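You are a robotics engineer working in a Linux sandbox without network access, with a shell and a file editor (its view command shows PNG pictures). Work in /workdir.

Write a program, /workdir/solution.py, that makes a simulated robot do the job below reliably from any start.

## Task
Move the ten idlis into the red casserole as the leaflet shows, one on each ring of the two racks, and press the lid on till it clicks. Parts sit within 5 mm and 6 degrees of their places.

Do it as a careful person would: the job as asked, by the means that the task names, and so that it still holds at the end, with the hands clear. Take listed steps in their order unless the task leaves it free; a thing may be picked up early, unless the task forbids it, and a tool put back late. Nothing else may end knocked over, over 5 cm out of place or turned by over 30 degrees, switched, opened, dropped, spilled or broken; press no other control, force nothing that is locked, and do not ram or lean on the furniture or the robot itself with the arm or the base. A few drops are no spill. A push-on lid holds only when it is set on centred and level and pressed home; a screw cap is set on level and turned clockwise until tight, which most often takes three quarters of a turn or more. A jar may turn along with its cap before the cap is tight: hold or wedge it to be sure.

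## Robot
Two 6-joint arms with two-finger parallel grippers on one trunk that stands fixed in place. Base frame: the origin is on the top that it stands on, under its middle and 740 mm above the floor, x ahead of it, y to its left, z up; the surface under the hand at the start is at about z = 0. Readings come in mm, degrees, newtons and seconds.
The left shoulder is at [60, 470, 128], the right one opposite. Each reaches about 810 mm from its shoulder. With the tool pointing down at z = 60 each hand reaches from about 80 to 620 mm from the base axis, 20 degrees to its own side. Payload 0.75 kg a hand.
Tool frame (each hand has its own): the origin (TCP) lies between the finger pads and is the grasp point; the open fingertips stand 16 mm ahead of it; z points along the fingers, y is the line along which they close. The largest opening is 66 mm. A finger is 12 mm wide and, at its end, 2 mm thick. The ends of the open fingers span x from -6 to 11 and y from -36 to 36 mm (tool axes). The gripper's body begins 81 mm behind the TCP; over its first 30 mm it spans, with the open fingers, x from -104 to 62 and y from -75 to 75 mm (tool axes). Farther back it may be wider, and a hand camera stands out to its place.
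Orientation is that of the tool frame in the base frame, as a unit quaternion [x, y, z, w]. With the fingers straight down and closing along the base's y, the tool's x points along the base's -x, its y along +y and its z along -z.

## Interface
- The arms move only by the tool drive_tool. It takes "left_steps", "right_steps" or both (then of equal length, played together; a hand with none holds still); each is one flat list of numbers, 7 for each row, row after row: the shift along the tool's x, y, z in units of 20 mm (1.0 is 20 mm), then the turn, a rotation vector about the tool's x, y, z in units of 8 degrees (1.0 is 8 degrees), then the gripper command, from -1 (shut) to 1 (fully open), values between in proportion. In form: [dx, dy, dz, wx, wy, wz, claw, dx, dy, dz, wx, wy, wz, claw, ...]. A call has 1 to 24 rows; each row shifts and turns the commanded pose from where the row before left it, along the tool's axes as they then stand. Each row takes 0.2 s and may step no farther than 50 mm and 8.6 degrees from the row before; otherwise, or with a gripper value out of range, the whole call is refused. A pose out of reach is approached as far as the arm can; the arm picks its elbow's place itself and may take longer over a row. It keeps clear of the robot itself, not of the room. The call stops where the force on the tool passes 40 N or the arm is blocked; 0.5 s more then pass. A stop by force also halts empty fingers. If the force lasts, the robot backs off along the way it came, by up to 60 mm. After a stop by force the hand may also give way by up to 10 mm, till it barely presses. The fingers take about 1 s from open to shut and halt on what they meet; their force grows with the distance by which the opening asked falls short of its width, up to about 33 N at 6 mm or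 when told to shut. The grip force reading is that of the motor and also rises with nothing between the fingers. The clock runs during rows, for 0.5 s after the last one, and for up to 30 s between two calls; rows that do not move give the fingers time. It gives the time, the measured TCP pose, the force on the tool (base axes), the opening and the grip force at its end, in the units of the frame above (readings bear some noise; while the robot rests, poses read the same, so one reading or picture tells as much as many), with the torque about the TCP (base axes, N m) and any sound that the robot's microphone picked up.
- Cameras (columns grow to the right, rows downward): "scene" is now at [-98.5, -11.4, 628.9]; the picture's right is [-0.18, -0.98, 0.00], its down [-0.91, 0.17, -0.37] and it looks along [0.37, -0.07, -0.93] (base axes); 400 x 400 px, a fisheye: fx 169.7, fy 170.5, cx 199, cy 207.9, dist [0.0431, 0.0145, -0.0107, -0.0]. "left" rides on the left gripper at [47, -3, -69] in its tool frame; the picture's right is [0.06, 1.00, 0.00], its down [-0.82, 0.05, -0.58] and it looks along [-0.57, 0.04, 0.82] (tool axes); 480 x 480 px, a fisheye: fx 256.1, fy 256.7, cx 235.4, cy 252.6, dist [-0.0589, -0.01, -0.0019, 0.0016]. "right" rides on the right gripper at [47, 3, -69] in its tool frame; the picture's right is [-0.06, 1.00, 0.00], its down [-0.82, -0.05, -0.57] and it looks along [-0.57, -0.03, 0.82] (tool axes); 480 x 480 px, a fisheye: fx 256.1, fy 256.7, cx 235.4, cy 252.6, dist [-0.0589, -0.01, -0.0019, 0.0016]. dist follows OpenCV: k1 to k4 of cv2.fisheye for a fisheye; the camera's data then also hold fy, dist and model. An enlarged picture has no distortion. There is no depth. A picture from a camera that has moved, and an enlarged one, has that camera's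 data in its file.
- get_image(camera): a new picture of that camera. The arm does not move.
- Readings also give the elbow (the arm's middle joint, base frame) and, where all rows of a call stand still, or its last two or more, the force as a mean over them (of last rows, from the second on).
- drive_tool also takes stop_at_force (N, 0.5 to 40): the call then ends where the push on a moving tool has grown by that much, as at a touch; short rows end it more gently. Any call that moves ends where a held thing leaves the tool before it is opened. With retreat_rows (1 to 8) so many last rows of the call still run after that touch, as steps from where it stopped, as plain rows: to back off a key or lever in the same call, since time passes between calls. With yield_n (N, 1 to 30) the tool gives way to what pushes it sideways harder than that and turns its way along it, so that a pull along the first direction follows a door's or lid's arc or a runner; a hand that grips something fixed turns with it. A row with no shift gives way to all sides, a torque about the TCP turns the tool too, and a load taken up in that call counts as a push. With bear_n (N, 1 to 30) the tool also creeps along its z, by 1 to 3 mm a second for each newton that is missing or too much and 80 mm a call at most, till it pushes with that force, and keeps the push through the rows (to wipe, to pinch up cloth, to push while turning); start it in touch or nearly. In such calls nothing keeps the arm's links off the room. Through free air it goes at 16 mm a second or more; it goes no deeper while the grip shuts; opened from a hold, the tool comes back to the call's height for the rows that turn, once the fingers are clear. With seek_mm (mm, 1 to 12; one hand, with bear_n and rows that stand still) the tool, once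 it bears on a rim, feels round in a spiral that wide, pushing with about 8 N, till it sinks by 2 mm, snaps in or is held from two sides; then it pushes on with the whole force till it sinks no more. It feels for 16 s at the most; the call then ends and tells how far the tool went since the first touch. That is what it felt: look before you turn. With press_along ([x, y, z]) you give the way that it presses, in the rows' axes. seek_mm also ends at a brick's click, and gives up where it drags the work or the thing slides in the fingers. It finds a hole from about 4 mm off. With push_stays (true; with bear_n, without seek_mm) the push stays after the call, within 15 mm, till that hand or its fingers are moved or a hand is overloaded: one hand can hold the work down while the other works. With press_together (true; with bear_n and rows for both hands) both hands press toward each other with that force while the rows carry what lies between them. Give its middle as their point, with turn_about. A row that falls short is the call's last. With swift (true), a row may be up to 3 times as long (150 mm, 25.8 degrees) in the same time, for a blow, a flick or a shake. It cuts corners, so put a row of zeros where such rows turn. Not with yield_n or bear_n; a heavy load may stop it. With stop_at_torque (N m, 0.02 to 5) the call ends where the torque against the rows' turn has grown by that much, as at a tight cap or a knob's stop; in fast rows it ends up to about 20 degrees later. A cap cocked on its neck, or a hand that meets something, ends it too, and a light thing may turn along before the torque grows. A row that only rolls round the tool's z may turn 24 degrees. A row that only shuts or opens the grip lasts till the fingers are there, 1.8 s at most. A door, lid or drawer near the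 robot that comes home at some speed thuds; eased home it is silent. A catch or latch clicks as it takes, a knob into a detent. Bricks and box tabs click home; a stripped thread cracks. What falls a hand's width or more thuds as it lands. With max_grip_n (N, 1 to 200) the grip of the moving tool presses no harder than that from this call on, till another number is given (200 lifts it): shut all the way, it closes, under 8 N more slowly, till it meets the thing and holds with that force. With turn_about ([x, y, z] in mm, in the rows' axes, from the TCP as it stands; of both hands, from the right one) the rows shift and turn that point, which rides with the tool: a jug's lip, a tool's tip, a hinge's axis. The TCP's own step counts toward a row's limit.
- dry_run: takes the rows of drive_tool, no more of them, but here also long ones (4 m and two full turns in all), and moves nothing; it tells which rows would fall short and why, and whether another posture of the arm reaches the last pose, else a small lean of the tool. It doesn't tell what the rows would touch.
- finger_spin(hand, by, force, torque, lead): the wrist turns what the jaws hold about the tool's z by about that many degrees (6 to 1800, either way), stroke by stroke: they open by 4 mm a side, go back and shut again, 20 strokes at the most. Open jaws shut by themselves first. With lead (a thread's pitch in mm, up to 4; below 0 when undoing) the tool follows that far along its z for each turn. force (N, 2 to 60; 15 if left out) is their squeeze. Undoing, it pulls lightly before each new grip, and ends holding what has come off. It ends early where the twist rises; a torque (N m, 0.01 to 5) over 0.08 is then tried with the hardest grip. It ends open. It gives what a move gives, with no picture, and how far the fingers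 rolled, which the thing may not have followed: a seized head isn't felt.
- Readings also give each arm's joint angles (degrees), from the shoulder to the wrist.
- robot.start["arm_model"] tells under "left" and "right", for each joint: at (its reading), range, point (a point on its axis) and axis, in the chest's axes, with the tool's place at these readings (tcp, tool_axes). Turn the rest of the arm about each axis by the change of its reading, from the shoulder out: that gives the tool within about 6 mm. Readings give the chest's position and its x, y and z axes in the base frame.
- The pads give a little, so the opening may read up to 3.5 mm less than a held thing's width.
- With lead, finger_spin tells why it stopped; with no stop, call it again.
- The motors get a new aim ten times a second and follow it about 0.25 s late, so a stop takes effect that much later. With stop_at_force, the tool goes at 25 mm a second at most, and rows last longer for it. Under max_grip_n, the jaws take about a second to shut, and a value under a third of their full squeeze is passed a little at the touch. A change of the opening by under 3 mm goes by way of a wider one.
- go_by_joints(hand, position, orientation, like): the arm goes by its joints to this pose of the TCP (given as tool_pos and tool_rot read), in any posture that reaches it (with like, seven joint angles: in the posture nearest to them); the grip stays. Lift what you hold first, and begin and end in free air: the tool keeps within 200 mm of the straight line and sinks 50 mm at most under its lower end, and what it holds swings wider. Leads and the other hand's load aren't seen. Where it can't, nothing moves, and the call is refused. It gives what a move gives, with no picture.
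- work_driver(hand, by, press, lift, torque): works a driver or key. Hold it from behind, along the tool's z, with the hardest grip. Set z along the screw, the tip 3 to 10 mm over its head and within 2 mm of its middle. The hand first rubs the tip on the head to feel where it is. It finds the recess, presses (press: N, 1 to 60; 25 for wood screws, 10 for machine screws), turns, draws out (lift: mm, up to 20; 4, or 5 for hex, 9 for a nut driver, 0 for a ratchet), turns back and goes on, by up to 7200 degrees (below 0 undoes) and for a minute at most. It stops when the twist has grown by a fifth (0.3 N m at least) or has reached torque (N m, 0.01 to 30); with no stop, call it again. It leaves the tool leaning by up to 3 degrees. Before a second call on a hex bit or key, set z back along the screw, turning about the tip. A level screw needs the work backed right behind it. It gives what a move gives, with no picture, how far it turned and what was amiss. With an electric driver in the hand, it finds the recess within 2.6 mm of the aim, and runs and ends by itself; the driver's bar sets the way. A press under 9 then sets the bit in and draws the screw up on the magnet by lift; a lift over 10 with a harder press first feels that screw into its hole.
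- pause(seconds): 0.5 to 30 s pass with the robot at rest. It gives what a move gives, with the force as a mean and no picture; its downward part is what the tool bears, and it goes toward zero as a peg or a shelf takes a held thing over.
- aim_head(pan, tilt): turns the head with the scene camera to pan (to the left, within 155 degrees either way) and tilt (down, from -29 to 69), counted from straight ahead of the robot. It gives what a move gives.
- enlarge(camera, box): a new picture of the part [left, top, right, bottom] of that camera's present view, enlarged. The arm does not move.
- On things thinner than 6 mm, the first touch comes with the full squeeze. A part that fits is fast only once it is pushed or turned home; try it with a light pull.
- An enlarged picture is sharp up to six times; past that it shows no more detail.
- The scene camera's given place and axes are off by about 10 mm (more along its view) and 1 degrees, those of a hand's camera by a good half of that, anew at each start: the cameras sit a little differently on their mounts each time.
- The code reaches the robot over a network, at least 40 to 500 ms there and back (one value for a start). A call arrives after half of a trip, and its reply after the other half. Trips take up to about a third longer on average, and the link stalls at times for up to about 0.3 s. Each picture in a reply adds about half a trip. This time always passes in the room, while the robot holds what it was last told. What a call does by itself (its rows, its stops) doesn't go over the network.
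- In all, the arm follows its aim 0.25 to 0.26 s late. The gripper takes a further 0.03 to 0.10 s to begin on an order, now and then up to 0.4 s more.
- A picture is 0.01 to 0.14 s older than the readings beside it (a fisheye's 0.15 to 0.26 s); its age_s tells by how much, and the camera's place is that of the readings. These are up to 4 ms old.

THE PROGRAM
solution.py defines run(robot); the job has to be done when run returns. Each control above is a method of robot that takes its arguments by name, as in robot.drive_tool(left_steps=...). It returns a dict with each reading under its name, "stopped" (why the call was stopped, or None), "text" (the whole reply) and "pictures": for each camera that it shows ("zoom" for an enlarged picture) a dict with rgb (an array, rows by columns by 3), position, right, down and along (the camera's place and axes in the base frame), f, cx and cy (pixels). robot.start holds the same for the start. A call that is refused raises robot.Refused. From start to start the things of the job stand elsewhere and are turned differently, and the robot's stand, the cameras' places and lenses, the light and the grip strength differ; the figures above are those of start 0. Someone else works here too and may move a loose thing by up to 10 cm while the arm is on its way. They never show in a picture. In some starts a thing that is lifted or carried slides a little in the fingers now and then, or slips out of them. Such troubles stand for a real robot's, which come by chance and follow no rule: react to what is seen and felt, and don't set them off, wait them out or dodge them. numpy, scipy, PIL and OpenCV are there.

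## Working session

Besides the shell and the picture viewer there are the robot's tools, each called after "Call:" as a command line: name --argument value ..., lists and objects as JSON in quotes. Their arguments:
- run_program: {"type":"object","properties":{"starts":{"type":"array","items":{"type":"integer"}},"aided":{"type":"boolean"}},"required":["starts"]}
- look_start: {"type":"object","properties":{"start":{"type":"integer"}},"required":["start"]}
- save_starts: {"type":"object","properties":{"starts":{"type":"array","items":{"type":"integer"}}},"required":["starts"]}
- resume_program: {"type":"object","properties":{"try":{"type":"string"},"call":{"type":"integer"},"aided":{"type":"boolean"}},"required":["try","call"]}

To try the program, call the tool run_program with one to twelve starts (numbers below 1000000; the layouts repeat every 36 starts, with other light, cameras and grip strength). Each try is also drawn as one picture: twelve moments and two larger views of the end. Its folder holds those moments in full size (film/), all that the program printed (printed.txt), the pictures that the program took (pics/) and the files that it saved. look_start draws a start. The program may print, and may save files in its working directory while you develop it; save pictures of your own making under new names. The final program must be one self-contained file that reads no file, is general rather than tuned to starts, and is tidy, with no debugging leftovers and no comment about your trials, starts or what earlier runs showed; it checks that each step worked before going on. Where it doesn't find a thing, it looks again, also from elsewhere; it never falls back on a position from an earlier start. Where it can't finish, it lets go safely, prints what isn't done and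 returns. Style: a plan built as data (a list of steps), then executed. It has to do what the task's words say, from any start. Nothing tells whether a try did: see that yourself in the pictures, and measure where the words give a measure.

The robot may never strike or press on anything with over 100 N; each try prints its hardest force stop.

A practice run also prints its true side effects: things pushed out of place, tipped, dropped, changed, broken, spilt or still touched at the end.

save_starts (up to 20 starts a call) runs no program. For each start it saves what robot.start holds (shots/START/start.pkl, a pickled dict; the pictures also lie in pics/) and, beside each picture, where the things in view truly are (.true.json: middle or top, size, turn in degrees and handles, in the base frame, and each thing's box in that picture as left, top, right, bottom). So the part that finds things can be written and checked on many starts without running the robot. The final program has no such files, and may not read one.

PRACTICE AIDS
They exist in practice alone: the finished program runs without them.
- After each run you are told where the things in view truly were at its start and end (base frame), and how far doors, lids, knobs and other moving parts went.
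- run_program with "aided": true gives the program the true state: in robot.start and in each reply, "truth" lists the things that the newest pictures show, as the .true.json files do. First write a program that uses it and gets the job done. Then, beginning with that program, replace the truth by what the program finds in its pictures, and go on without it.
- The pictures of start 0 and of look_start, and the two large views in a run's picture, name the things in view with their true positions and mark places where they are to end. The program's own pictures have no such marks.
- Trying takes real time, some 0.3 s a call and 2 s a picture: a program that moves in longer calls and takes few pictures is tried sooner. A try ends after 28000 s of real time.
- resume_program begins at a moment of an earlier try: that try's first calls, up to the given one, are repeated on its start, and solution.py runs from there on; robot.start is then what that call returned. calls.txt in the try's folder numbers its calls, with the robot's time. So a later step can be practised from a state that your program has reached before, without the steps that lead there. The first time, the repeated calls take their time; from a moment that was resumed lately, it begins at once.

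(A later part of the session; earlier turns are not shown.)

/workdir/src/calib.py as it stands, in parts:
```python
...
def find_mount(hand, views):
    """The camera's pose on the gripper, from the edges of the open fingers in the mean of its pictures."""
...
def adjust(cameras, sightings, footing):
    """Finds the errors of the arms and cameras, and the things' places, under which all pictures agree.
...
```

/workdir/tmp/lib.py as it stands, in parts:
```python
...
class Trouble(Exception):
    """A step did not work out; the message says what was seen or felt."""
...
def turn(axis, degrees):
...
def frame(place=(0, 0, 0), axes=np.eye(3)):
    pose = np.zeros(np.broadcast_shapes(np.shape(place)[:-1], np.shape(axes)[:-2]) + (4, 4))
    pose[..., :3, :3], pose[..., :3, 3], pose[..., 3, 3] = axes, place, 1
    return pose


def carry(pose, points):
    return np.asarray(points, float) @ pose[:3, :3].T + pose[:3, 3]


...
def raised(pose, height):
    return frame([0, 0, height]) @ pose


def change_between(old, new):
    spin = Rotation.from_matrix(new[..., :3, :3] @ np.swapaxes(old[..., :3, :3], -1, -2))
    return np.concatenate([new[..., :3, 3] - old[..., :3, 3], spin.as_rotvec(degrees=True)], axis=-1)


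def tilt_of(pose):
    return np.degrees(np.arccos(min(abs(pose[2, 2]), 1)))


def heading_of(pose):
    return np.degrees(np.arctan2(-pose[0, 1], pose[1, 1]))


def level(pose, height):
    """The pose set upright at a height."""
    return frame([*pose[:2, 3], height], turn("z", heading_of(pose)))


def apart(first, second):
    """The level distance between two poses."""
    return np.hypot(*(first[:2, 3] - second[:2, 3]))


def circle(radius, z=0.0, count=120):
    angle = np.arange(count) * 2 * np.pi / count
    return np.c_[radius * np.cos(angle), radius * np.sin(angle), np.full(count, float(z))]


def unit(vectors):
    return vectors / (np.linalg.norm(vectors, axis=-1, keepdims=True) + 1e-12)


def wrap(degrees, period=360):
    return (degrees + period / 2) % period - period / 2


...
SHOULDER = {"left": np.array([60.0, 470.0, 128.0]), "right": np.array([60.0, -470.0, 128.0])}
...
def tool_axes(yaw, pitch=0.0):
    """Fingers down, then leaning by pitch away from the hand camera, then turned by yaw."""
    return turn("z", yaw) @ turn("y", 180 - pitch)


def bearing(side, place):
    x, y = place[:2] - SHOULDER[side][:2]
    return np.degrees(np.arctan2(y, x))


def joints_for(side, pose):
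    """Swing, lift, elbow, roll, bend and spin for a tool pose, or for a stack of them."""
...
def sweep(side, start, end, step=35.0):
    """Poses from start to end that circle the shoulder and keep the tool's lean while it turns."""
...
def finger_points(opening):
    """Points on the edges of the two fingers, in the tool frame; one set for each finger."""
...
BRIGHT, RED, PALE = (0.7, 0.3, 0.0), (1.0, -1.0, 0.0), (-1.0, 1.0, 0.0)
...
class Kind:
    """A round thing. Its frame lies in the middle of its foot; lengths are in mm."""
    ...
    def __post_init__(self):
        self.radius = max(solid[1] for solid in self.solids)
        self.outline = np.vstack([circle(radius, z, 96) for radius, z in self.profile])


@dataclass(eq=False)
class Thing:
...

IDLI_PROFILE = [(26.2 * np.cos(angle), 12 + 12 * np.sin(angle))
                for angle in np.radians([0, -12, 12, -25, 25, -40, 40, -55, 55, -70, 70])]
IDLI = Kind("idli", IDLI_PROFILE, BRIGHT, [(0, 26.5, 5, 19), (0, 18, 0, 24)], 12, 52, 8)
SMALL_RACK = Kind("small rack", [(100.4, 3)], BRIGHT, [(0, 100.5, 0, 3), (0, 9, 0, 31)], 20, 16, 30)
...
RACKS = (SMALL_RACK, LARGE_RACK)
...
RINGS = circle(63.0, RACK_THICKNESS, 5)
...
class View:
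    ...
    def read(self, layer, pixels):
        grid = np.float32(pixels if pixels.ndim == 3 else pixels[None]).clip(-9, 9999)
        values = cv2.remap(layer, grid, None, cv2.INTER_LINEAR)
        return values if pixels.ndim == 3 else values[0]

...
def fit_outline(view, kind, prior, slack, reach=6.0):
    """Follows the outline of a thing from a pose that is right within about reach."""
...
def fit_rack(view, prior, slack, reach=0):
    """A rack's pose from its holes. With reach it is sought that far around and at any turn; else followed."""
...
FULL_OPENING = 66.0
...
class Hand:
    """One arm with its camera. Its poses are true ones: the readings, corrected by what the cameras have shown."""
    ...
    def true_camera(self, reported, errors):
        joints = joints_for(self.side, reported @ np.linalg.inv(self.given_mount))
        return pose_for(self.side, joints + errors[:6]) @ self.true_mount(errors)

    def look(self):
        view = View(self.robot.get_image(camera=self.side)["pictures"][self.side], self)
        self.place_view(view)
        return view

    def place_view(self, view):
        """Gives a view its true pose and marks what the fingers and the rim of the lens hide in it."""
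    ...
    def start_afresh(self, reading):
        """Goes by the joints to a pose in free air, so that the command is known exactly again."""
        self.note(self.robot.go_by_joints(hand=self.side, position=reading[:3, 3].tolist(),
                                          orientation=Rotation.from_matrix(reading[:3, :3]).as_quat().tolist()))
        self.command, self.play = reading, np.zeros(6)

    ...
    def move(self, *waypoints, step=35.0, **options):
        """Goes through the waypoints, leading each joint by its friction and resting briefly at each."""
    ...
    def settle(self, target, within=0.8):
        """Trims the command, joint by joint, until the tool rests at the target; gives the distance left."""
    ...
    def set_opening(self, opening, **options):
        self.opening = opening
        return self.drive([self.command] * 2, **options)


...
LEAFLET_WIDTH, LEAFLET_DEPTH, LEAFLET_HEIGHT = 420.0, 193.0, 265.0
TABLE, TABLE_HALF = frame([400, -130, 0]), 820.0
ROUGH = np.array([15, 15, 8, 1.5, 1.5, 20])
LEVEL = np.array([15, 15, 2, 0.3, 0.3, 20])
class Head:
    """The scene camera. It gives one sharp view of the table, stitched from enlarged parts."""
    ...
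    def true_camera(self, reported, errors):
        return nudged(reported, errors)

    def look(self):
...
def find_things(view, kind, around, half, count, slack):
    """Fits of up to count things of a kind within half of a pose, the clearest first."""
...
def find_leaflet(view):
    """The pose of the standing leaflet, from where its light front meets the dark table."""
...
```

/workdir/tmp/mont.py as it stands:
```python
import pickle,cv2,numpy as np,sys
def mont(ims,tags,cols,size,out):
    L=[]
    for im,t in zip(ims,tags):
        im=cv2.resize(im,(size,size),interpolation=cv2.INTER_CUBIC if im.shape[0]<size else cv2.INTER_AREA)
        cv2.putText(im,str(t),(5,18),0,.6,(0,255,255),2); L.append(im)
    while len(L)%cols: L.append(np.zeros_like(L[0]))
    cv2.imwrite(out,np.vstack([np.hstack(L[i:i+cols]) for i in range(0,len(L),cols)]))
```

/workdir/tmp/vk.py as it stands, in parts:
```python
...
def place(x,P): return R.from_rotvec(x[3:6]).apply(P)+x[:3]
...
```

View /workdir/tmp/a.png

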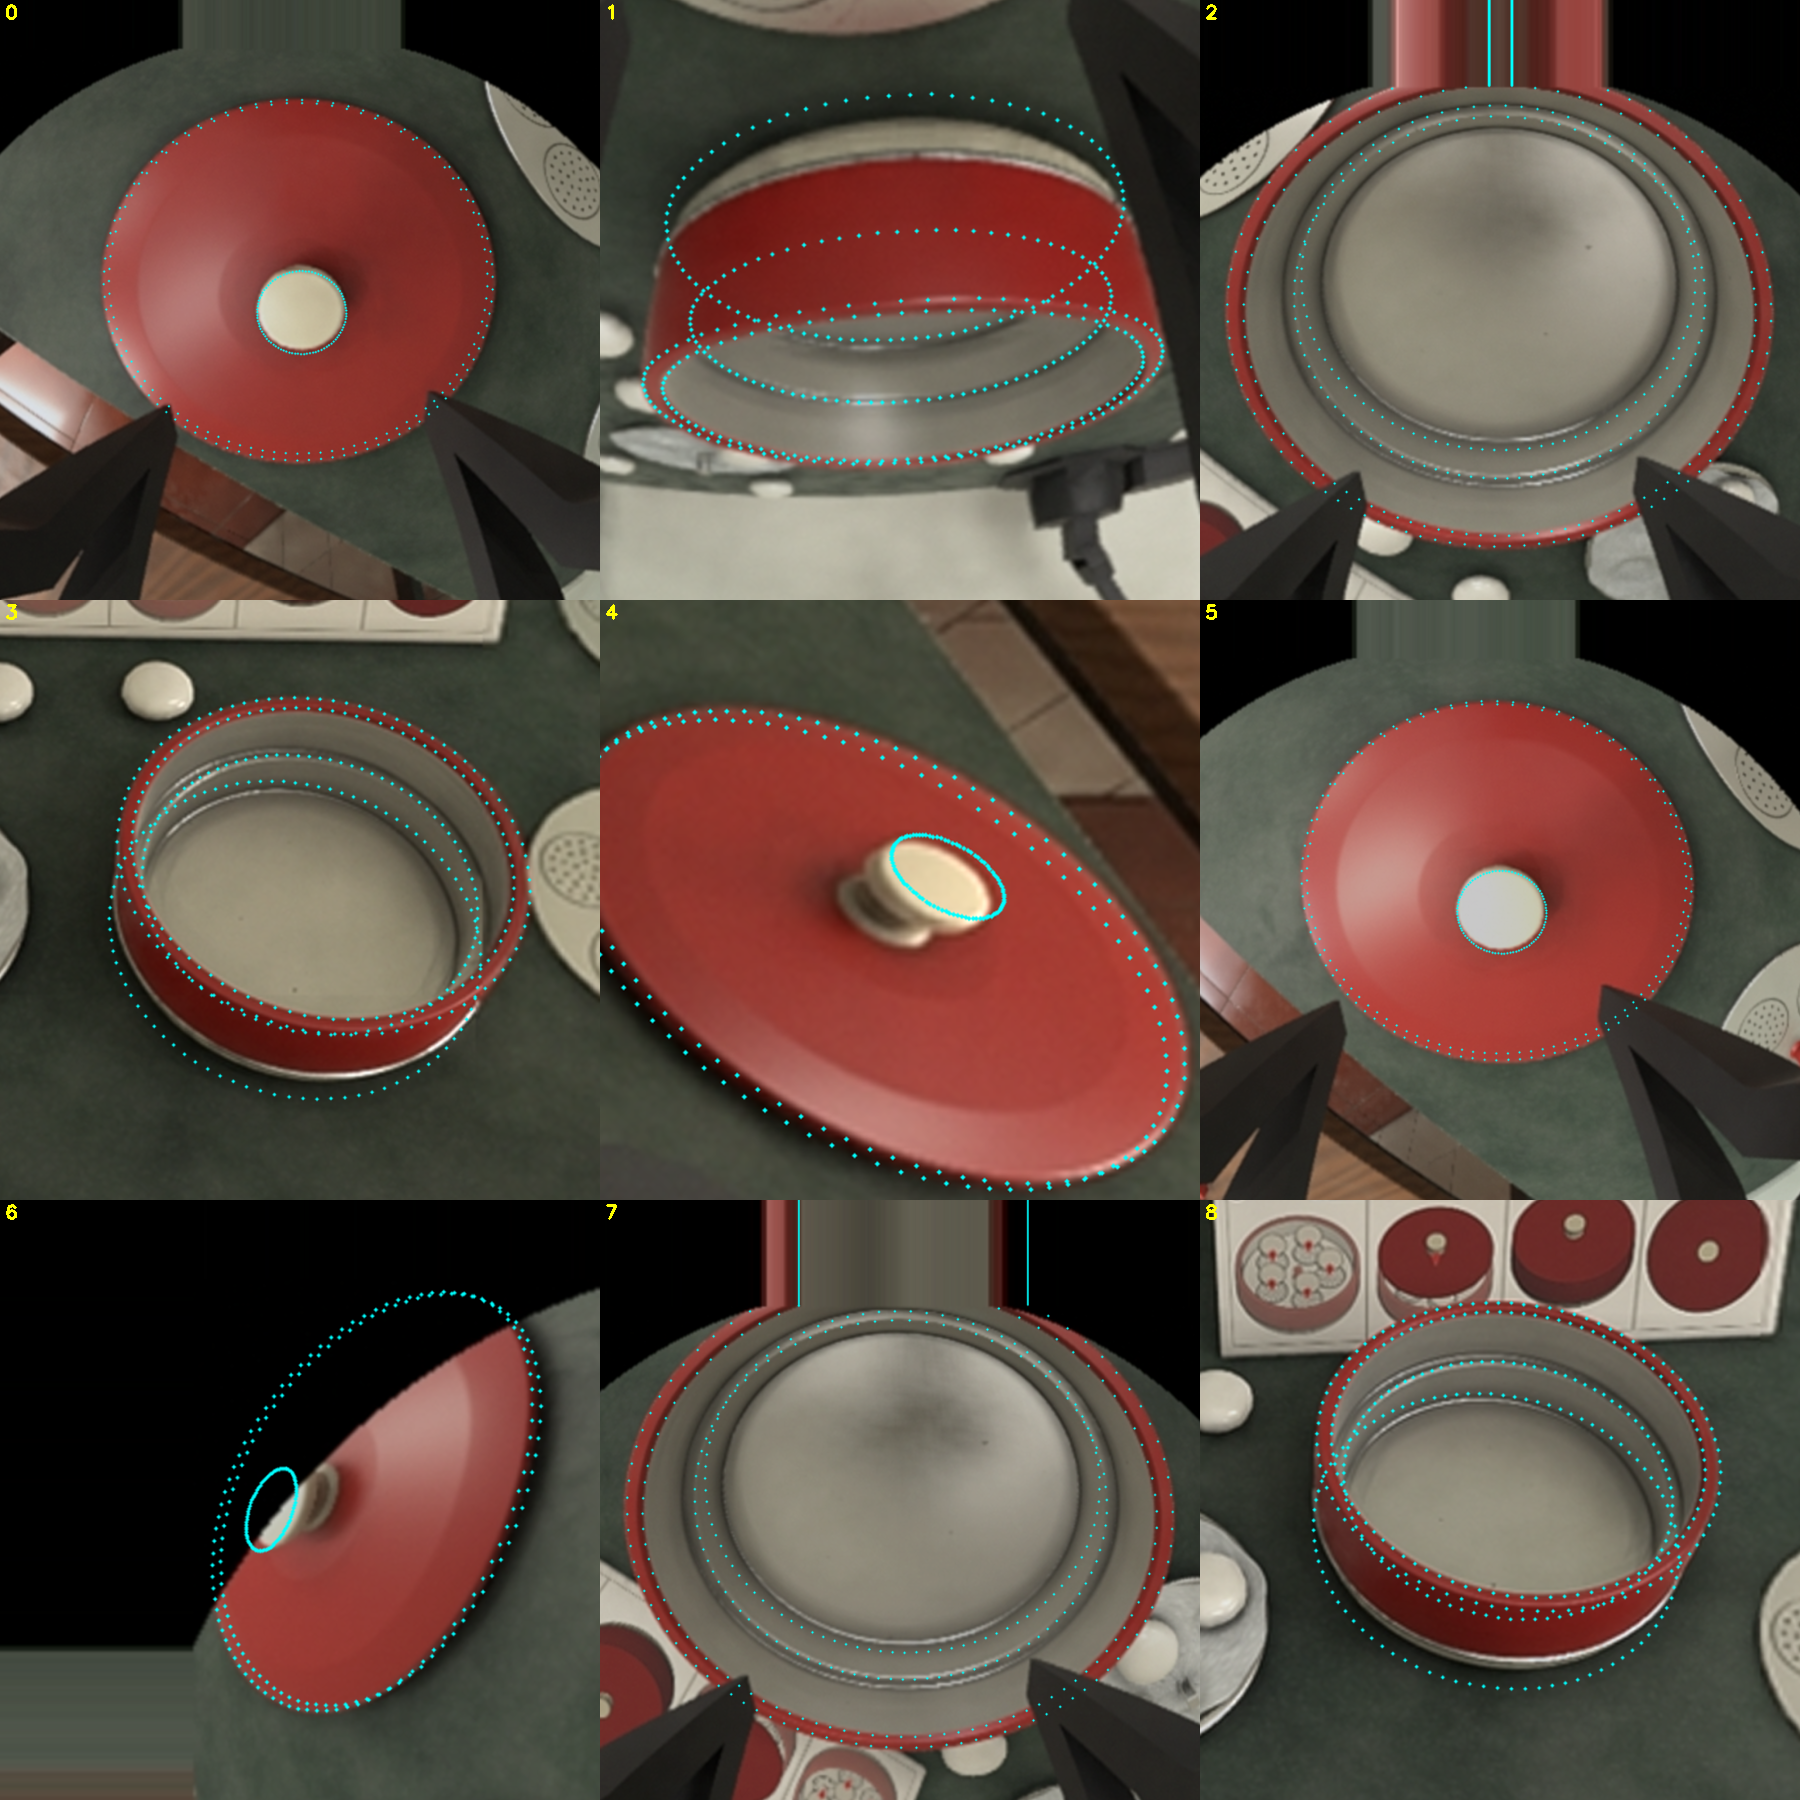

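```bash
cd /workdir && python - <<'EOF'
s=open('src/kinds.py').read()
s=s.replace("26.2 * np.cos","26.7 * np.cos")
a=s.index('IDLI = Kind'); b=s.index('RACKS =')
s=s[:a]+'''IDLI = Kind("idli", IDLI_PROFILE, BRIGHT, [(0, 26.5, 6, 18), (0, 18, 0, 24)], 12, 52, 10)
SMALL_RACK = Kind("small rack", [(100.4, 3)], BRIGHT, [(0, 100.5, 0, 0), (0, 9, 0, 31)], 18, 16, 200)
LARGE_RACK = Kind("large rack", [(109.4, 3)], BRIGHT, [(0, 109.5, 0, 0), (0, 9, 0, 31)], 18, 16, 200)
LID = Kind("lid", [(122, 12), (122, 14)], RED, [(0, 122, 10, 16), (0, 112, 0, 20), (0, 60, 0, 28), (0, 21, 0, 54)],
           46, 40, 200)
CASSEROLE = Kind("casserole", [(113, 90)], PALE, [(113, 122, 0, 90), (104, 122, 0, 52), (0, 122, 0, 2)])
PLATE = Kind("steamer plate", [(96, 5)], BRIGHT, [(0, 97, 0, 1), (0, 10, 0, 34)])
'''+s[b:]
s=s.replace('''        self.outline = np.vstack([circle(radius, z, 96) for radius, z in self.profile])
''','''        self.outline = np.vstack([circle(radius, z, 96) for radius, z in self.profile])
        self.hull = np.vstack([circle(outer, z, 8 + int(outer / 3)) for _, outer, *ends in self.solids for z in ends])
        self.grasp_point = np.array([0, 0, self.grasp_height])
''')
s+='''SEAT_HEIGHT = {SMALL_RACK: 6.0, LARGE_RACK: 52.0, LID: 80.0}
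'''
open('src/kinds.py','w').write(s)
EOF
cat > src/plan.py <<'EOF'


# ---------------------------------------------------------------- keeping clear

def box_points(xs, ys, zs):
    grid = [np.linspace(low, high, 2 + int((high - low) / 22)) for low, high in (xs, ys, zs)]
    points = np.stack(np.meshgrid(*grid), axis=-1).reshape(-1, 3)
    on_faces = np.isclose(points, [xs[0], ys[0], zs[0]]) | np.isclose(points, [xs[1], ys[1], zs[1]])
    return points[on_faces.sum(axis=1) >= 2]


GRIPPER_BODY = np.vstack([box_points((40, 64), (-12, 12), (-100, -58)), box_points((-30, 30), (-75, 75), (-111, -81)),
                          box_points((-104, -35), (-24, 24), (-140, -81)),
                          *[circle(45, z, 10) for z in (-140, -175, -210, -245)]])
ROBOT_SOLIDS = [(0, 0, 0, 52, 0, 700)] + [(x, y, 0, radius, 0, top) for x, y, _ in SHOULDER.values()
                                          for radius, top in ((105, 25), (55, 190))]
JOINT_LOW, JOINT_HIGH = np.array([-120, -100, 28, -150, 12, -172]), np.array([120, 68, 170, 150, 123, 172])


def within_reach(hand, poses):
    joints = joints_for(hand.side, poses) - hand.errors[:6]
    spans = np.linalg.norm(poses[..., :2, 3] - SHOULDER[hand.side][:2], axis=-1)
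    return ((joints > JOINT_LOW) & (joints < JOINT_HIGH)).all(axis=-1) & (spans > 150)


def gaps(world, poses, points, leave_out=None):
    """For each pose, how near the points that ride on it come to each obstacle; one column an obstacle."""
    x, y, z = np.moveaxis(np.float32(poses[:, :3, :3] @ points.T + poses[:, :3, 3:]), 1, 0)
    solids = ROBOT_SOLIDS + [(*thing.pose[:2, 3], inner, outer, thing.pose[2, 3] + bottom, thing.pose[2, 3] + top)
                             for thing in world.things if thing is not leave_out
                             for inner, outer, bottom, top in thing.kind.solids]
    found = [z.min(axis=1) + 6, world.back - x.max(axis=1), world.left_end - y.max(axis=1)]
    for middle_x, middle_y, inner, outer, bottom, top in np.float32(solids):
        radius = np.hypot(x - middle_x, y - middle_y)
        aside = np.maximum(radius - outer, inner - radius) if inner else radius - outer
        above = np.maximum(z - top, bottom - z)
        outside = np.hypot(np.maximum(aside, 0), np.maximum(above, 0))
        found.append((outside + np.minimum(np.maximum(aside, above), 0)).min(axis=1))
    x, y, z = np.moveaxis(abs(carry(np.linalg.inv(world.leaflet), np.dstack([x, y, z]))), 2, 0)
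    slant = unit(np.array([LEAFLET_HEIGHT, LEAFLET_DEPTH / 2]))
    front, side = slant[0] * x + slant[1] * (z - LEAFLET_HEIGHT), y - LEAFLET_WIDTH / 2
    found.append(np.maximum(front, side).min(axis=1) - 4)
    return np.transpose(found)


def hand_points(hand, opening=FULL_OPENING, loaded=True):
    load = [carry(hand.hold, hand.held.kind.hull)] if hand.held and loaded else []
    return np.vstack([GRIPPER_BODY, *finger_points(opening), *load])


def best_pose(world, hand, poses, costs, heights=(0,), leave_out=None, least_gap=1.5):
    """The cheapest and roomiest of the tool poses that the open hand can take at all these heights above it."""
    poses, costs = poses.reshape(-1, 4, 4), np.broadcast_to(costs, poses.shape[:-2]).ravel()
    reached = np.all([within_reach(hand, raised(poses, height)) for height in heights], axis=0)
    if not reached.any():
        return None
    poses, points = poses[reached], hand_points(hand, loaded=False)
    room = np.min([gaps(world, raised(poses, height), points, leave_out) for height in heights], axis=0)
    costs = costs[reached] + 3 * np.exp((least_gap - room.clip(0)) / 4).sum(axis=1)
    costs[room.min(axis=1) < least_gap] = np.inf
    return poses[costs.argmin()] if np.isfinite(costs.min()) else None


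def route(world, hand, target):
    """Waypoints of the lowest way to the target on which the hand and its load keep clear of everything."""
    start, points = hand.pose, hand_points(hand, hand.width)

    def room(poses):
        return gaps(world, poses, points, hand.held).min(axis=1)

    for margin in (20, 10):
        for height in range(40, 260, 15):
            up, over = (raised(pose, max(height - pose[2, 3], 0)) for pose in (start, target))
            middle = sweep(hand.side, up, over, 10.0)
            middle = middle[len(middle) // 2]
            inward = np.r_[unit(SHOULDER[hand.side][:2] - middle[:2, 3]), 0]
            for via in ([], *([frame(pull * inward) @ middle] for pull in (70, 140, 210))):
                corners = [up, *via, over]
                path = np.concatenate([[up], *(sweep(hand.side, a, b, 20.0) for a, b in zip(corners, corners[1:]))])
                if not within_reach(hand, path[1:]).all():
                    continue
                clear = room(path)
                near_ends = [clear[i] - 1 + 0.2 * np.linalg.norm(path[:, :3, 3] - path[i, :3, 3], axis=1) for i in (0, -1)]
                if (clear >= np.clip(np.min(near_ends, axis=0), 3, margin)).all():
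                    return [up] * (up[2, 3] > start[2, 3]) + via + [over] * (over[2, 3] > target[2, 3]) + [target]
    raise Trouble(f"the {hand.side} hand finds no clear way")
EOF
cat > src/world.py <<'EOF'


# ---------------------------------------------------------------- what is where

IDLI_COUNT = 10


class World:
    """The robot and all that it knows of the things on the table."""

    def __init__(self, robot):
        self.robot, self.head = robot, Head(robot)
        self.hands = {side: Hand(robot, side) for side in SHOULDER}
        self.things, self.leaflet = [], None
        self.back = self.left_end = 0.0  # the hands stay within the part of the table where things were seen

    def every(self, *kinds):
        return [thing for thing in self.things if thing.kind in kinds]

    def the(self, kind):
        if not self.every(kind):
            raise Trouble(f"the {kind.name} is not to be seen")
        return self.every(kind)[0]

    def inside(self, thing):
        """Whether a thing lies in or on the casserole."""
        return thing.kind is not CASSEROLE and any(apart(thing.pose, pot.pose) < 113 for pot in self.every(CASSEROLE))

    def footing(self, thing):
        """The height at which a thing outside the casserole rests, and how far that is in doubt."""
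        gap = min([apart(thing.pose, plate.pose) for plate in self.every(PLATE)], default=np.inf)
        if thing.kind is not IDLI or gap > 125:
            return 0.0, 0.4
        return (5.0, 1.0) if gap < 85 else (2.0, 3.0)

    def survey(self, view, slack):
        """Takes the things outside the casserole from a view of the whole table; those in it move with it."""
        contents = [thing for thing in self.things if self.inside(thing)]
        before, self.things = self.every(CASSEROLE), []
        for kind, count in ((CASSEROLE, 1), (LID, 1), (SMALL_RACK, 1), (LARGE_RACK, 1), (PLATE, 2), (IDLI, IDLI_COUNT)):
            found = [Thing(kind, fit.pose) for fit in find_things(view, kind, TABLE, TABLE_HALF, count + 2, slack)]
            self.things += [thing for thing in found if not self.inside(thing)][:count]
        for old, new in zip(before, self.every(CASSEROLE)):
            for thing in contents:
                thing.pose = frame((new.pose - old.pose)[:3, 3] * [1, 1, 0]) @ thing.pose
        self.things += contents
        self.leaflet = find_leaflet(view)
        far = np.max([thing.pose[:2, 3] for thing in self.things] + [[700, 520]], axis=0)
        self.back, self.left_end = np.maximum(far + [62, 110], [self.back, self.left_end])

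    def sightings(self, view, doubt, turned):
        """The marks of the known things near a camera, each sought within doubt of its place."""
        found, by_hand = [], view.camera is not self.head
        for thing in self.every(IDLI, CASSEROLE, LID, *RACKS):
            if by_hand and apart(thing.pose, view.pose) > (200 if doubt > 30 else 330):
                continue
            if by_hand and thing.kind in RACKS:
                fit = fit_rack(view, thing.pose, ROUGH * [2, 2, 2, 4, 4, 1], reach=doubt)
                if fit.shown * fit.matched > 0.4:
                    if thing not in turned:
                        turned.add(thing)
                        thing.pose = frame(thing.pose[:3, 3], turn("z", heading_of(fit.pose)))
                    fifths = round((heading_of(fit.pose) - heading_of(thing.pose)) / 72)
                    found.append((view, thing, fit.marks._replace(points=fit.marks.points @ turn("z", 72 * fifths).T)))
            else:
                found += [(view, thing, fit.marks)
                          for fit in find_things(view, thing.kind, thing.pose, doubt, 1, ROUGH * [1, 1, 2, 2, 2, 1])]
        return found

    def calibrate(self, overview, views):
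        """Works out how the arms' readings and the cameras are off, from views of the same things."""
        for hand in self.hands.values():
            hand.mount = find_mount(hand, [view for view in views if view.camera is hand])
        turned = set()
        for doubt in (48, 20, 10):
            for view in views:
                view.camera.place_view(view)
            sightings = [sighting for view in (*views, overview) for sighting in self.sightings(view, doubt, turned)]
            adjust([self.head, *self.hands.values()], sightings, self.footing)
        return sightings
EOF
cat > src/job.py <<'EOF'


# ---------------------------------------------------------------- the work

PAD = np.array([4.0, 0.0, 8.0])  # where a thing's grasp point lies in the tool frame
HOVER = 60.0
YAWS = np.arange(-165.0, 166.0, 15.0)


def tool_at(point, axes, point_in_tool):
    return frame(point - axes @ point_in_tool, axes)


class Job:
    def __init__(self, robot):
        self.robot, self.world = robot, World(robot)
        self.left, self.right = self.world.hands["left"], self.world.hands["right"]

    # ---- getting about

    def travel(self, hand, target):
        other = self.left if hand is self.right else self.right
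        if apart(other.pose, other.rest) > 40:
            other.move(*route(self.world, other, other.rest))
        hand.move(*route(self.world, hand, target))

    def vantage(self, hand, pose, distance, turned=0.0, least_gap=15):
        """A tool pose from which the hand camera looks down on a place."""
        yaw, pitch = np.meshgrid(np.arange(-150.0, 151, 15), np.arange(0.0, 46, 9))
        poses = tool_at(pose[:3, 3], tool_axes(bearing(hand.side, pose[:3, 3]) + yaw, pitch), [30, 0, distance])
        return best_pose(self.world, hand, poses, abs(yaw - turned) / 60 + pitch / 20, least_gap=least_gap)

    # ---- getting to know the table and the robot's own errors

    def prepare(self):
        world = self.world
        for hand in (self.left, self.right):
            hand.start_afresh(hand.rest)
        self.robot.aim_head(pan=0, tilt=55)
        overview = world.head.look()
        world.survey(overview, ROUGH)
        idlis = [thing for thing in world.every(IDLI) if self.vantage(self.left, thing.pose, 150, 0, 35) is not None]
        spread = [min(idlis, key=lambda thing: apart(thing.pose, self.left.rest))]
        while len(spread) < min(4, len(idlis)):
            spread.append(max(idlis, key=lambda thing: min(apart(thing.pose, other.pose) for other in spread)))
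        looks = [(self.left, thing, 150, turned) for thing, turned in zip(spread, (0, 60, 0, -60))]
        looks += [(self.left, spread[0], 110, -90)]
        looks += [(self.right, world.the(kind), distance, turned) for kind, distance, turned in (
            (LID, 200, 0), (LARGE_RACK, 150, 0), (SMALL_RACK, 130, -75), (SMALL_RACK, 170, 60), (CASSEROLE, 230, 0))]
        views = []
        for hand, thing, distance, turned in looks:
            pose = self.vantage(hand, thing.pose, distance, turned, 35)
            if pose is not None:
                self.travel(hand, pose)
                views.append(hand.look())
        self.sightings = world.calibrate(overview, views)
        overview.pose = world.head.true_camera(overview.reported, world.head.errors)
        exact = [thing for thing in world.things if thing.kind is not PLATE]
        world.survey(overview, LEVEL)

    # ---- taking hold

    def choose_grasp(self, hand, thing, pitches):
        yaw, pitch = np.meshgrid(YAWS, pitches)
        axes = tool_axes(bearing(hand.side, thing.pose[:3, 3]) + yaw, pitch)
        poses = tool_at(carry(thing.pose, thing.kind.grasp_point), axes, PAD)
        return best_pose(self.world, hand, poses, abs(yaw) / 200 + abs(pitch - pitches[0]) / 20,
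                         (0, 20, HOVER), leave_out=thing)

    def locate(self, hand, thing):
        """Looks for a thing from where the hand is, and notes where it lies."""
        view = hand.look()
        if thing.kind in RACKS:
            fit = fit_rack(view, thing.pose, ROUGH, reach=30)
            fits = [fit] if fit.shown * fit.matched > 0.3 else []
        else:
            fits = find_things(view, thing.kind, thing.pose, 30, 1, LEVEL)
        if not fits:
            raise Trouble(f"the {thing.name} is not where it was")
        thing.pose = fits[0].pose

    def pick(self, hand, thing, pitches):
        for _ in range(3):
            grasp, before = self.choose_grasp(hand, thing, pitches), thing.pose
            if grasp is None:
                raise Trouble(f"the {hand.side} hand has no room to take the {thing.name}")
            self.travel(hand, raised(grasp, HOVER))
            self.locate(hand, thing)
            if apart(before, thing.pose) < 10:
                break
        grasp = tool_at(carry(thing.pose, thing.kind.grasp_point), grasp[:3, :3], PAD)
        self.lower(hand, grasp, (25, 0))
        hand.set_opening(0, max_grip_n=thing.kind.grip_force)
        LOG("grasp", thing.name, hand.width)
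        hand.held, hand.hold = thing, np.linalg.inv(hand.pose) @ thing.pose
        hand.move(raised(hand.pose, 35), step=12)
        self.check_hold(hand, hand.look())

    def check_hold(self, hand, view):
        thing, before = hand.held, hand.hold
        if thing.kind in RACKS:
            fit = fit_rack(view, view.tool @ hand.hold, np.array([4, 4, 4, 5, 5, 5]))
        else:
            fit = fit_outline(view, thing.kind, view.tool @ hand.hold, np.array([5, 5, 5, 2, 2, 2]))
        if fit.matched > 0.5:
            hand.hold = np.linalg.inv(view.tool) @ fit.pose
        LOG("hold", hand.width, round(fit.shown, 2), round(fit.matched, 2), change_between(before, hand.hold))

    def lower(self, hand, pose, heights):
        for height in heights:
            hand.move(raised(pose, height), step=12)
            LOG("first", height, change_between(raised(pose, height), hand.pose)[:3])
            if hand.settle(raised(pose, height)) > 3:
                raise Trouble(f"the {hand.side} hand does not get down to its place")

    # ---- setting down

    def choose_release(self, hand, target, hover):
        kind = hand.held.kind
        turns = np.arange(0.0, 360, 72 if kind in RACKS else 6)
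        axes = hand.hold[:3, :3].T
        if kind is IDLI:
            axes = tool_axes(0, min(tilt_of(hand.hold), 25))
        poses = tool_at(carry(target, kind.grasp_point), target[:3, :3] @ turn("z", turns) @ axes,
                        carry(hand.hold, kind.grasp_point))
        costs = [abs(wrap(heading_of(pose) - bearing(hand.side, pose[:3, 3]))) / 200 for pose in poses]
        release = best_pose(self.world, hand, poses, costs, (0, 20, 40, hover), leave_out=hand.held)
        if release is None:
            raise Trouble(f"the {hand.side} hand has no room to set the {kind.name} down")
        return release

    def let_go(self, hand, height):
        hand.held.pose = hand.pose @ hand.hold
        hand.held = None
        hand.set_opening(FULL_OPENING)
        hand.move(raised(hand.pose, height), step=20)

    def free_spot(self):
        """A clear place on the table that both hands reach."""
        x, y = np.mgrid[130:421:10, -130:131:10].reshape(2, -1)
        spots = frame(np.c_[x, y, np.zeros_like(x)])
        room = gaps(self.world, spots, np.zeros((1, 3)) + [0, 0, 1], self.left.held)[:, 1:].min(axis=1)
        far = np.max([np.linalg.norm(spots[:, :2, 3] - shoulder[:2], axis=1) for shoulder in SHOULDER.values()], axis=0)
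        return spots[(np.minimum(room, 90) - far / 10 - 1000 * (far > 610)).argmax()]

    def hand_over(self, idli):
        self.pick(self.left, idli, (15, 24, 32, 39, 45))
        release = self.choose_release(self.left, raised(self.free_spot(), 1.5), 40)
        self.travel(self.left, raised(release, 30))
        self.left.move(release, step=12)
        self.left.settle(release, 1.5)
        self.let_go(self.left, 45)
        idli.pose = level(idli.pose, 0)

    def seat_rack(self, kind):
        world, hand = self.world, self.right
        rack, pot = world.the(kind), world.the(CASSEROLE)
        self.travel(hand, self.vantage(hand, pot.pose, 230))
        self.locate(hand, pot)
        self.pick(hand, rack, (10, 17, 24, 30))
        seat = frame([*pot.pose[:2, 3], SEAT_HEIGHT[kind]])
        hover = 112 - SEAT_HEIGHT[kind]
        release = self.choose_release(hand, seat, hover)
        self.travel(hand, raised(release, hover))
        self.check_hold(hand, hand.look())
        release = self.choose_release(hand, seat, hover)
        self.lower(hand, release, (95 - SEAT_HEIGHT[kind], 55, 40, 20, 1) if kind is SMALL_RACK else (43, 32, 16, 1))
        self.let_go(hand, hover)
        view = hand.look()
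        fit = fit_rack(view, rack.pose, ROUGH)
        LOG("rack", fit.shown, fit.matched, change_between(seat, fit.pose))
        rack.pose = fit.pose

    def seat_idli(self, kind, ring):
        world, hand = self.world, self.right
        rack = world.the(kind)
        loose = [thing for thing in world.every(IDLI) if not world.inside(thing)]
        idli = min(loose, key=lambda thing: apart(thing.pose, frame([150, -50, 0])))
        if self.choose_grasp(hand, idli, (15, 20)) is None:
            self.hand_over(idli)
        self.pick(hand, idli, (15, 20))
        hover = 112 - SEAT_HEIGHT[kind]
        release = self.choose_release(hand, frame(carry(rack.pose, RINGS[ring])), hover)
        self.travel(hand, raised(release, hover))
        view = hand.look()
        self.check_hold(hand, view)
        fit = fit_rack(view, rack.pose, np.array([4, 4, 2, 0.5, 0.5, 3]))
        LOG("rack", fit.shown, fit.matched, change_between(rack.pose, fit.pose))
        seat = frame(carry(fit.pose, RINGS[ring]))
        release = tool_at(carry(seat, IDLI.grasp_point), release[:3, :3], carry(hand.hold, IDLI.grasp_point))
        self.lower(hand, release, (20, 1))
        self.let_go(hand, hover)
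        fit = fit_outline(hand.look(), IDLI, seat, LEVEL)
        LOG("idli", fit.shown, fit.matched, change_between(seat, fit.pose))

    def seat_lid(self):
        world, hand = self.world, self.right
        lid, pot = world.the(LID), world.the(CASSEROLE)
        self.travel(hand, self.vantage(hand, pot.pose, 230))
        self.locate(hand, pot)
        self.pick(hand, lid, (0, 8, 15))
        seat = frame([*pot.pose[:2, 3], SEAT_HEIGHT[LID]])
        release = self.choose_release(hand, seat, 35)
        self.travel(hand, raised(release, 35))
        self.check_hold(hand, hand.look())
        release = self.choose_release(hand, seat, 35)
        self.lower(hand, release, (16,))
EOF
cat > tmp/dbg.py <<'EOF'


import pickle, time
np.set_printoptions(suppress=True, linewidth=200, precision=1)
_lines = []
def LOG(*a):
    _lines.append(' '.join(f'{x:.2f}' if isinstance(x, float) else str(x) for x in a)); open('log.txt', 'w').write('\n'.join(_lines) + '\n')
class Spy:
    def __init__(self, robot): self._r = robot; self.start = robot.start; self.Refused = robot.Refused; self.calls = []; self.truth = robot.start.get('truth')
    def __getattr__(self, name):
        def call(**k):
            r = getattr(self._r, name)(**k); self.calls.append((name, k, r))
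            if 'truth' in r: self.truth = r['truth']
            odd = [(x, r[x]) for x in r if not x.startswith(('left_', 'right_', 'chest', 'head', 'time', 'text', 'truth', 'pictures', 'stopped'))]
            if odd or r.get('stopped'): LOG('ODD', len(self.calls), name, r.get('stopped'), odd)
            if name == 'get_image': LOG('  pic', len(self.calls))
            return r
        return call
EOF
cat > tmp/main1.py <<'EOF'
def run(robot):
    robot = Spy(robot); job = Job(robot)
    try:
        job.prepare()
        for h in job.world.hands.values(): LOG(h.errors, change_between(h.given_mount, h.mount)[:3])
        LOG([(t.name, t.pose[:3, 3]) for t in job.world.things])
        for kind in RACKS:
            job.seat_rack(kind)
            for ring in range(5):
                job.seat_idli(kind, ring)
        job.seat_lid()
        job.world.head.look()
    except Exception:
        import traceback; print(traceback.format_exc()[-900:])
    pickle.dump((robot.start, robot.calls), open('calls.pkl', 'wb'))
EOF
cat > build.sh <<'EOF'
#!/bin/sh
cd /workdir && cat src/geo.py src/kinds.py src/view.py src/hand.py src/sight.py src/calib.py src/world.py src/plan.py src/job.py > tmp/core.py && cat tmp/core.py tmp/dbg.py > tmp/lib.py && cat tmp/lib.py "$1" > solution.py
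EOF
chmod +x build.sh && ./build.sh tmp/main1.py && python -m pyflakes solution.py 2>/dev/null; python -c "import solution"
```

```text
(no output)
```

Call:
run_program --starts '[0]' --aided true

```text
start 0: the program ran to its end; ended at 6 s after 7 calls; force stops 0; side effects: none; picture: runs/011_start0/film.png
truly, at the start (base frame, mm): red casserole middle [307.0, -172.0, 45.0], turned -87.0 degrees; small rack middle [321.0, -433.0, 16.0], turned -96.0 degrees; small idli middle [664.0, 161.0, 12.0], turned 39.0 degrees; small idli middle [334.0, 162.0, 17.0], turned -23.0 degrees; small idli middle [155.0, 151.0, 12.0], turned -45.0 degrees; small idli middle [266.0, 69.0, 17.0], turned 111.0 degrees; small idli middle [185.0, 260.0, 12.0], turned -139.0 degrees; large rack middle [601.0, -535.0, 16.0], turned -152.0 degrees; small idli middle [504.0, 33.0, 12.0], turned 48.0 degrees; small idli middle [644.0, 328.0, 12.0], turned 89.0 degrees; small idli middle [461.0, 414.0, 12.0], turned 58.0 degrees; small idli middle [456.0, 199.0, 17.0], turned 86.0 degrees; small idli middle [506.0, -90.0, 12.0], turned 90.0 degrees; red lid middle [254.0, -700.0, 27.0], turned 95.0 degrees; muslin-lined steamer plate middle [315.0, 105.0, 17.0], turned -90.0 degrees; muslin-lined steamer plate middle [505.0, 235.0, 17.0], turned -90.0 degrees
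truly, at the end (base frame, mm): red casserole middle [307.0, -172.0, 45.0], turned -87.0 degrees; small rack middle [321.0, -433.0, 16.0], turned -96.0 degrees; small idli middle [664.0, 161.0, 12.0], turned 39.0 degrees; small idli middle [334.0, 162.0, 17.0], turned -23.0 degrees; small idli middle [155.0, 151.0, 12.0], turned -45.0 degrees; small idli middle [266.0, 69.0, 17.0], turned 111.0 degrees; small idli middle [185.0, 260.0, 12.0], turned -139.0 degrees; large rack middle [601.0, -535.0, 16.0], turned -152.0 degrees; small idli middle [504.0, 33.0, 12.0], turned 48.0 degrees; small idli middle [644.0, 328.0, 12.0], turned 89.0 degrees; small idli middle [461.0, 414.0, 12.0], turned 58.0 degrees; small idli middle [456.0, 199.0, 17.0], turned 86.0 degrees; small idli middle [506.0, -90.0, 12.0], turned 90.0 degrees; red lid middle [254.0, -700.0, 27.0], turned 95.0 degrees; muslin-lined steamer plate middle [505.0, 235.0, 17.0], turned -90.0 degrees; muslin-lined steamer plate middle [315.0, 105.0, 17.0], turned -90.0 degrees
Traceback (most recent call last):
  File "solution.py", line 1095, in run
    job.prepare()
    ~~~~~~~~~~~^^
  File "solution.py", line 920, in prepare
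    self.travel(hand, pose)
    ~~~~~~~~~~~^^^^^^^^^^^^
  File "solution.py", line 891, in travel
    hand.move(*route(self.world, hand, target))
               ~~~~~^^^^^^^^^^^^^^^^^^^^^^^^^^
  File "solution.py", line 865, in route
    return [up] * (up[2, 3] > start[2, 3]) + via + [over] * (over[2, 3] > target[2, 3]) + [target]
           ~~~~~^~~~~~~~~~~~~~~~~~~~~~~~~~
TypeError: can't multiply sequence by non-int of type 'numpy.bool'
```

```bash
cd /workdir && python - <<'EOF'
s=open('src/plan.py').read()
s=s.replace("                    return [up] * (up[2, 3] > start[2, 3]) + via + [over] * (over[2, 3] > target[2, 3]) + [target]\n",
"                    ends = [pose for pose, end in ((up, start), (over, target)) if pose[2, 3] == end[2, 3]]\n                    return [pose for pose in corners if not any(pose is end for end in ends)] + [target]\n")
open('src/plan.py','w').write(s)
EOF
./build.sh tmp/main1.py; wc -l src/*.py
```

```text
   69 src/calib.py
  153 src/geo.py
  106 src/hand.py
  207 src/job.py
   51 src/kinds.py
   87 src/plan.py
   93 src/sight.py
  228 src/view.py
   80 src/world.py
 1074 total
```

Call:
run_program --starts '[0]' --aided true

```text
start 0: the program ran to its end; ended at 116 s after 68 calls; force stops 0; side effects: none; picture: runs/012_start0/film.png
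truly, at the start (base frame, mm): red casserole middle [307.0, -172.0, 45.0], turned -87.0 degrees; small rack middle [321.0, -433.0, 16.0], turned -96.0 degrees; small idli middle [664.0, 161.0, 12.0], turned 39.0 degrees; small idli middle [334.0, 162.0, 17.0], turned -23.0 degrees; small idli middle [155.0, 151.0, 12.0], turned -45.0 degrees; small idli middle [266.0, 69.0, 17.0], turned 111.0 degrees; small idli middle [185.0, 260.0, 12.0], turned -139.0 degrees; large rack middle [601.0, -535.0, 16.0], turned -152.0 degrees; small idli middle [504.0, 33.0, 12.0], turned 48.0 degrees; small idli middle [644.0, 328.0, 12.0], turned 89.0 degrees; small idli middle [461.0, 414.0, 12.0], turned 58.0 degrees; small idli middle [456.0, 199.0, 17.0], turned 86.0 degrees; small idli middle [506.0, -90.0, 12.0], turned 90.0 degrees; red lid middle [254.0, -700.0, 27.0], turned 95.0 degrees; muslin-lined steamer plate middle [315.0, 105.0, 17.0], turned -90.0 degrees; muslin-lined steamer plate middle [505.0, 235.0, 17.0], turned -90.0 degrees
truly, at the end (base frame, mm): red casserole middle [307.0, -171.0, 45.0], turned -87.0 degrees; small rack middle [304.0, -171.0, 26.0], turned -89.0 degrees; small idli middle [664.0, 161.0, 12.0], turned 39.0 degrees; small idli middle [334.0, 162.0, 17.0], turned -23.0 degrees; small idli middle [155.0, 151.0, 12.0], turned -45.0 degrees; small idli middle [266.0, 69.0, 17.0], turned 111.0 degrees; small idli middle [185.0, 260.0, 12.0], turned -139.0 degrees; large rack middle [601.0, -535.0, 16.0], turned -152.0 degrees; small idli middle [504.0, 33.0, 12.0], turned 48.0 degrees; small idli middle [644.0, 328.0, 12.0], turned 89.0 degrees; small idli middle [461.0, 414.0, 12.0], turned 58.0 degrees; small idli middle [456.0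, 199.0, 17.0], turned 86.0 degrees; small idli middle [506.0, -90.0, 12.0], turned 90.0 degrees; red lid middle [254.0, -700.0, 27.0], turned 95.0 degrees; muslin-lined steamer plate middle [315.0, 105.0, 17.0], turned -90.0 degrees; leaflet middle [667.0, -157.0, 133.0], turned -91.0 degrees
Traceback (most recent call last):
  File "solution.py", line 1102, in run
    job.seat_idli(kind, ring)
    ~~~~~~~~~~~~~^^^^^^^^^^^^
  File "solution.py", line 1047, in seat_idli
    self.hand_over(idli)
    ~~~~~~~~~~~~~~^^^^^^
  File "solution.py", line 1014, in hand_over
    self.pick(self.left, idli, (15, 24, 32, 39, 45))
    ~~~~~~~~~^^^^^^^^^^^^^^^^^^^^^^^^^^^^^^^^^^^^^^^
  File "solution.py", line 953, in pick
    raise Trouble(f"the {hand.side} hand has no room to take the {thing.name}")
<run_path>.Trouble: the left hand has no room to take the idli
```

```bash
cd /workdir; cat runs/012_start0/log.txt; cat > tmp/pics.py <<'EOF'
import sys,glob; sys.path.insert(0,'/workdir/tmp')
from mont import *
run=sys.argv[1]; fs=sorted(glob.glob(f'/workdir/runs/{run}/pics/*.png'),key=lambda f:int(f.split('/')[-1].split('_')[0]))
if len(sys.argv)>2:
    sel=sys.argv[2]
    if ':' in sel:
        a,b=[int(x) if x else None for x in sel.split(':')]; fs=fs[a:b]
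    else: fs=[f for f in fs if int(f.split('/')[-1].split('_')[0]) in [int(x) for x in sel.split(',')]]
cols=int(sys.argv[3]) if len(sys.argv)>3 else 4; size=int(sys.argv[4]) if len(sys.argv)>4 else 360
mont([cv2.imread(f) for f in fs],[f.split('/')[-1][:-4] for f in fs],cols,size,'/workdir/tmp/a.png')
EOF
python tmp/pics.py 012_start0 -16:
```

```text
ODD 4 enlarge None [('1.63 times; it has an f, cx and cy of its own', '')]
ODD 5 enlarge None [('2.01 times; it has an f, cx and cy of its own', '')]
ODD 6 enlarge None [('2.93 times; it has an f, cx and cy of its own', '')]
ODD 7 enlarge None [('2.89 times; it has an f, cx and cy of its own', '')]
ODD 8 drive_tool None [("left joints allow a turn about the tool's z of", [170.0, -170.0])]
ODD 9 get_image None [('taken', '')]
  pic 9
ODD 10 drive_tool None [("left joints allow a turn about the tool's z of", [210.0, -130.0])]
ODD 11 get_image None [('taken', '')]
  pic 11
ODD 12 drive_tool None [("left joints allow a turn about the tool's z of", [170.0, -170.0])]
ODD 13 get_image None [('taken', '')]
  pic 13
ODD 14 drive_tool None [("left joints allow a turn about the tool's z of", [110.0, -230.0])]
ODD 15 get_image None [('taken', '')]
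  pic 15
ODD 16 drive_tool None [("left joints allow a turn about the tool's z of", [90.0, -260.0])]
ODD 17 get_image None [('taken', '')]
  pic 17
ODD 18 drive_tool None [("left joints allow a turn about the tool's z of", [170.0, -170.0])]
ODD 19 drive_tool None [("right joints allow a turn about the tool's z of", [170.0, -170.0])]
ODD 20 get_image None [('taken', '')]
  pic 20
ODD 21 drive_tool None [("right joints allow a turn about the tool's z of", [170.0, -170.0])]
ODD 22 get_image None [('taken', '')]
  pic 22
ODD 23 drive_tool None [("right joints allow a turn about the tool's z of", [100.0, -240.0])]
ODD 24 get_image None [('taken', '')]
  pic 24
ODD 25 drive_tool None [("right joints allow a turn about the tool's z of", [230.0, -120.0])]
ODD 26 get_image None [('taken', '')]
  pic 26
ODD 27 drive_tool None [("right joints allow a turn about the tool's z of", [170.0, -170.0])]
ODD 28 get_image None [('taken', '')]
  pic 28
[ 0.7  0.1  0.  -3.4 -1.1  0.2  0.  -0.4 -0. ] [  5.4   0.9 -10.3]
[ 0.1 -0.  -0.  -0.8 -0.1 -0.9 -0.2  0.1 -0.1] [ 8.  -2.  -2.7]
[('casserole', array([ 308.2, -174.2,   -6.1])), ('lid', array([ 252.8, -702. ,   -2.1])), ('small rack', array([ 319.4, -432. ,    3.8])), ('large rack', array([ 596.8, -534.7,    3.1])), ('steamer plate', array([500.5, 229. ,   9.3])), ('steamer plate', array([312.7, 101.4,  10.1])), ('idli', array([641. , 321.2,   2.7])), ('idli', array([660.5, 156.2,   2.3])), ('idli', array([460. , 407.2,   4. ])), ('idli', array([501.4,  30.2,   3.2])), ('idli', array([502.3, -91.8,   3.3])), ('idli', array([186.3, 255.8,   4.6])), ('idli', array([156.1, 148.7,   3.7])), ('idli', array([337.6, 160.7,   1.5])), ('idli', array([461.5, 197.2,  -0.3])), ('idli', array([269.4,  67.7,   1.5]))]
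ODD 29 drive_tool None [("right joints allow a turn about the tool's z of", [170.0, -170.0])]
ODD 30 get_image None [('taken', '')]
  pic 30
ODD 31 drive_tool None [("right joints allow a turn about the tool's z of", [170.0, -170.0])]
ODD 32 get_image None [('taken', '')]
  pic 32
ODD 33 drive_tool None [("right joints allow a turn about the tool's z of", [170.0, -170.0])]
first 25 [-3.  -0.7 -2.9]
ODD 34 drive_tool None [("right joints allow a turn about the tool's z of", [170.0, -170.0])]
ODD 35 drive_tool None [("right joints allow a turn about the tool's z of", [170.0, -170.0])]
ODD 36 drive_tool None [("right joints allow a turn about the tool's z of", [170.0, -170.0])]
first 0 [-0.5 -0.5  0.7]
ODD 37 drive_tool None [("right joints allow a turn about the tool's z of", [170.0, -170.0])]
ODD 38 drive_tool None [("right joints allow a turn about the tool's z of", [170.0, -170.0])]
grasp small rack 14.80
ODD 39 drive_tool None [("right joints allow a turn about the tool's z of", [170.0, -170.0])]
ODD 40 get_image None [('taken', '')]
  pic 40
hold 14.80 0.61 1.00 [-1.2  0.7  0.8  0.  -0.2  0.1]
ODD 41 drive_tool None [("right joints allow a turn about the tool's z of", [130.0, -210.0])]
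ODD 42 get_image None [('taken', '')]
  pic 42
hold 14.80 0.61 1.00 [ 0. -0. -0.  0.  0.  0.]
ODD 43 drive_tool None [("right joints allow a turn about the tool's z of", [130.0, -210.0])]
first 89.00 [-0.3 -0.2 -2.4]
ODD 44 drive_tool None [("right joints allow a turn about the tool's z of", [130.0, -210.0])]
ODD 45 drive_tool None [("right joints allow a turn about the tool's z of", [130.0, -210.0])]
ODD 46 drive_tool None [("right joints allow a turn about the tool's z of", [130.0, -210.0])]
ODD 47 drive_tool None [("right joints allow a turn about the tool's z of", [130.0, -210.0])]
ODD 48 drive_tool None [("right joints allow a turn about the tool's z of", [130.0, -210.0])]
ODD 49 drive_tool None [("right joints allow a turn about the tool's z of", [130.0, -220.0])]
first 55 [-0.1  0.4  4.5]
ODD 50 drive_tool None [("right joints allow a turn about the tool's z of", [130.0, -220.0])]
ODD 51 drive_tool None [("right joints allow a turn about the tool's z of", [130.0, -220.0])]
ODD 52 drive_tool None [("right joints allow a turn about the tool's z of", [130.0, -220.0])]
first 40 [ 0.4  0.7 -0.6]
ODD 53 drive_tool None [("right joints allow a turn about the tool's z of", [130.0, -220.0])]
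ODD 54 drive_tool None [("right joints allow a turn about the tool's z of", [130.0, -220.0])]
ODD 55 drive_tool None [("right joints allow a turn about the tool's z of", [130.0, -220.0])]
ODD 56 drive_tool None [("right joints allow a turn about the tool's z of", [130.0, -210.0])]
ODD 57 drive_tool None [("right joints allow a turn about the tool's z of", [130.0, -210.0])]
ODD 58 drive_tool None [("right joints allow a turn about the tool's z of", [130.0, -220.0])]
first 20 [0.2 1.6 4.7]
ODD 59 drive_tool None [("right joints allow a turn about the tool's z of", [130.0, -220.0])]
ODD 60 drive_tool None [("right joints allow a turn about the tool's z of", [130.0, -220.0])]
first 1 [0.9 0.8 5.3]
ODD 61 drive_tool None [("right joints allow a turn about the tool's z of", [130.0, -220.0])]
ODD 62 drive_tool None [("right joints allow a turn about the tool's z of", [130.0, -220.0])]
ODD 63 drive_tool None [("right joints allow a turn about the tool's z of", [130.0, -220.0])]
ODD 64 drive_tool None [("right joints allow a turn about the tool's z of", [130.0, -220.0])]
ODD 65 drive_tool None [("right joints allow a turn about the tool's z of", [130.0, -220.0])]
ODD 66 drive_tool None [("right joints allow a turn about the tool's z of", [130.0, -220.0])]
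ODD 67 drive_tool None [("right joints allow a turn about the tool's z of", [130.0, -210.0])]
ODD 68 get_image None [('taken', '')]
  pic 68
rack 0.99 1.00 [-0.8  1.1  7.5  0.3  0.7 -0. ]
```

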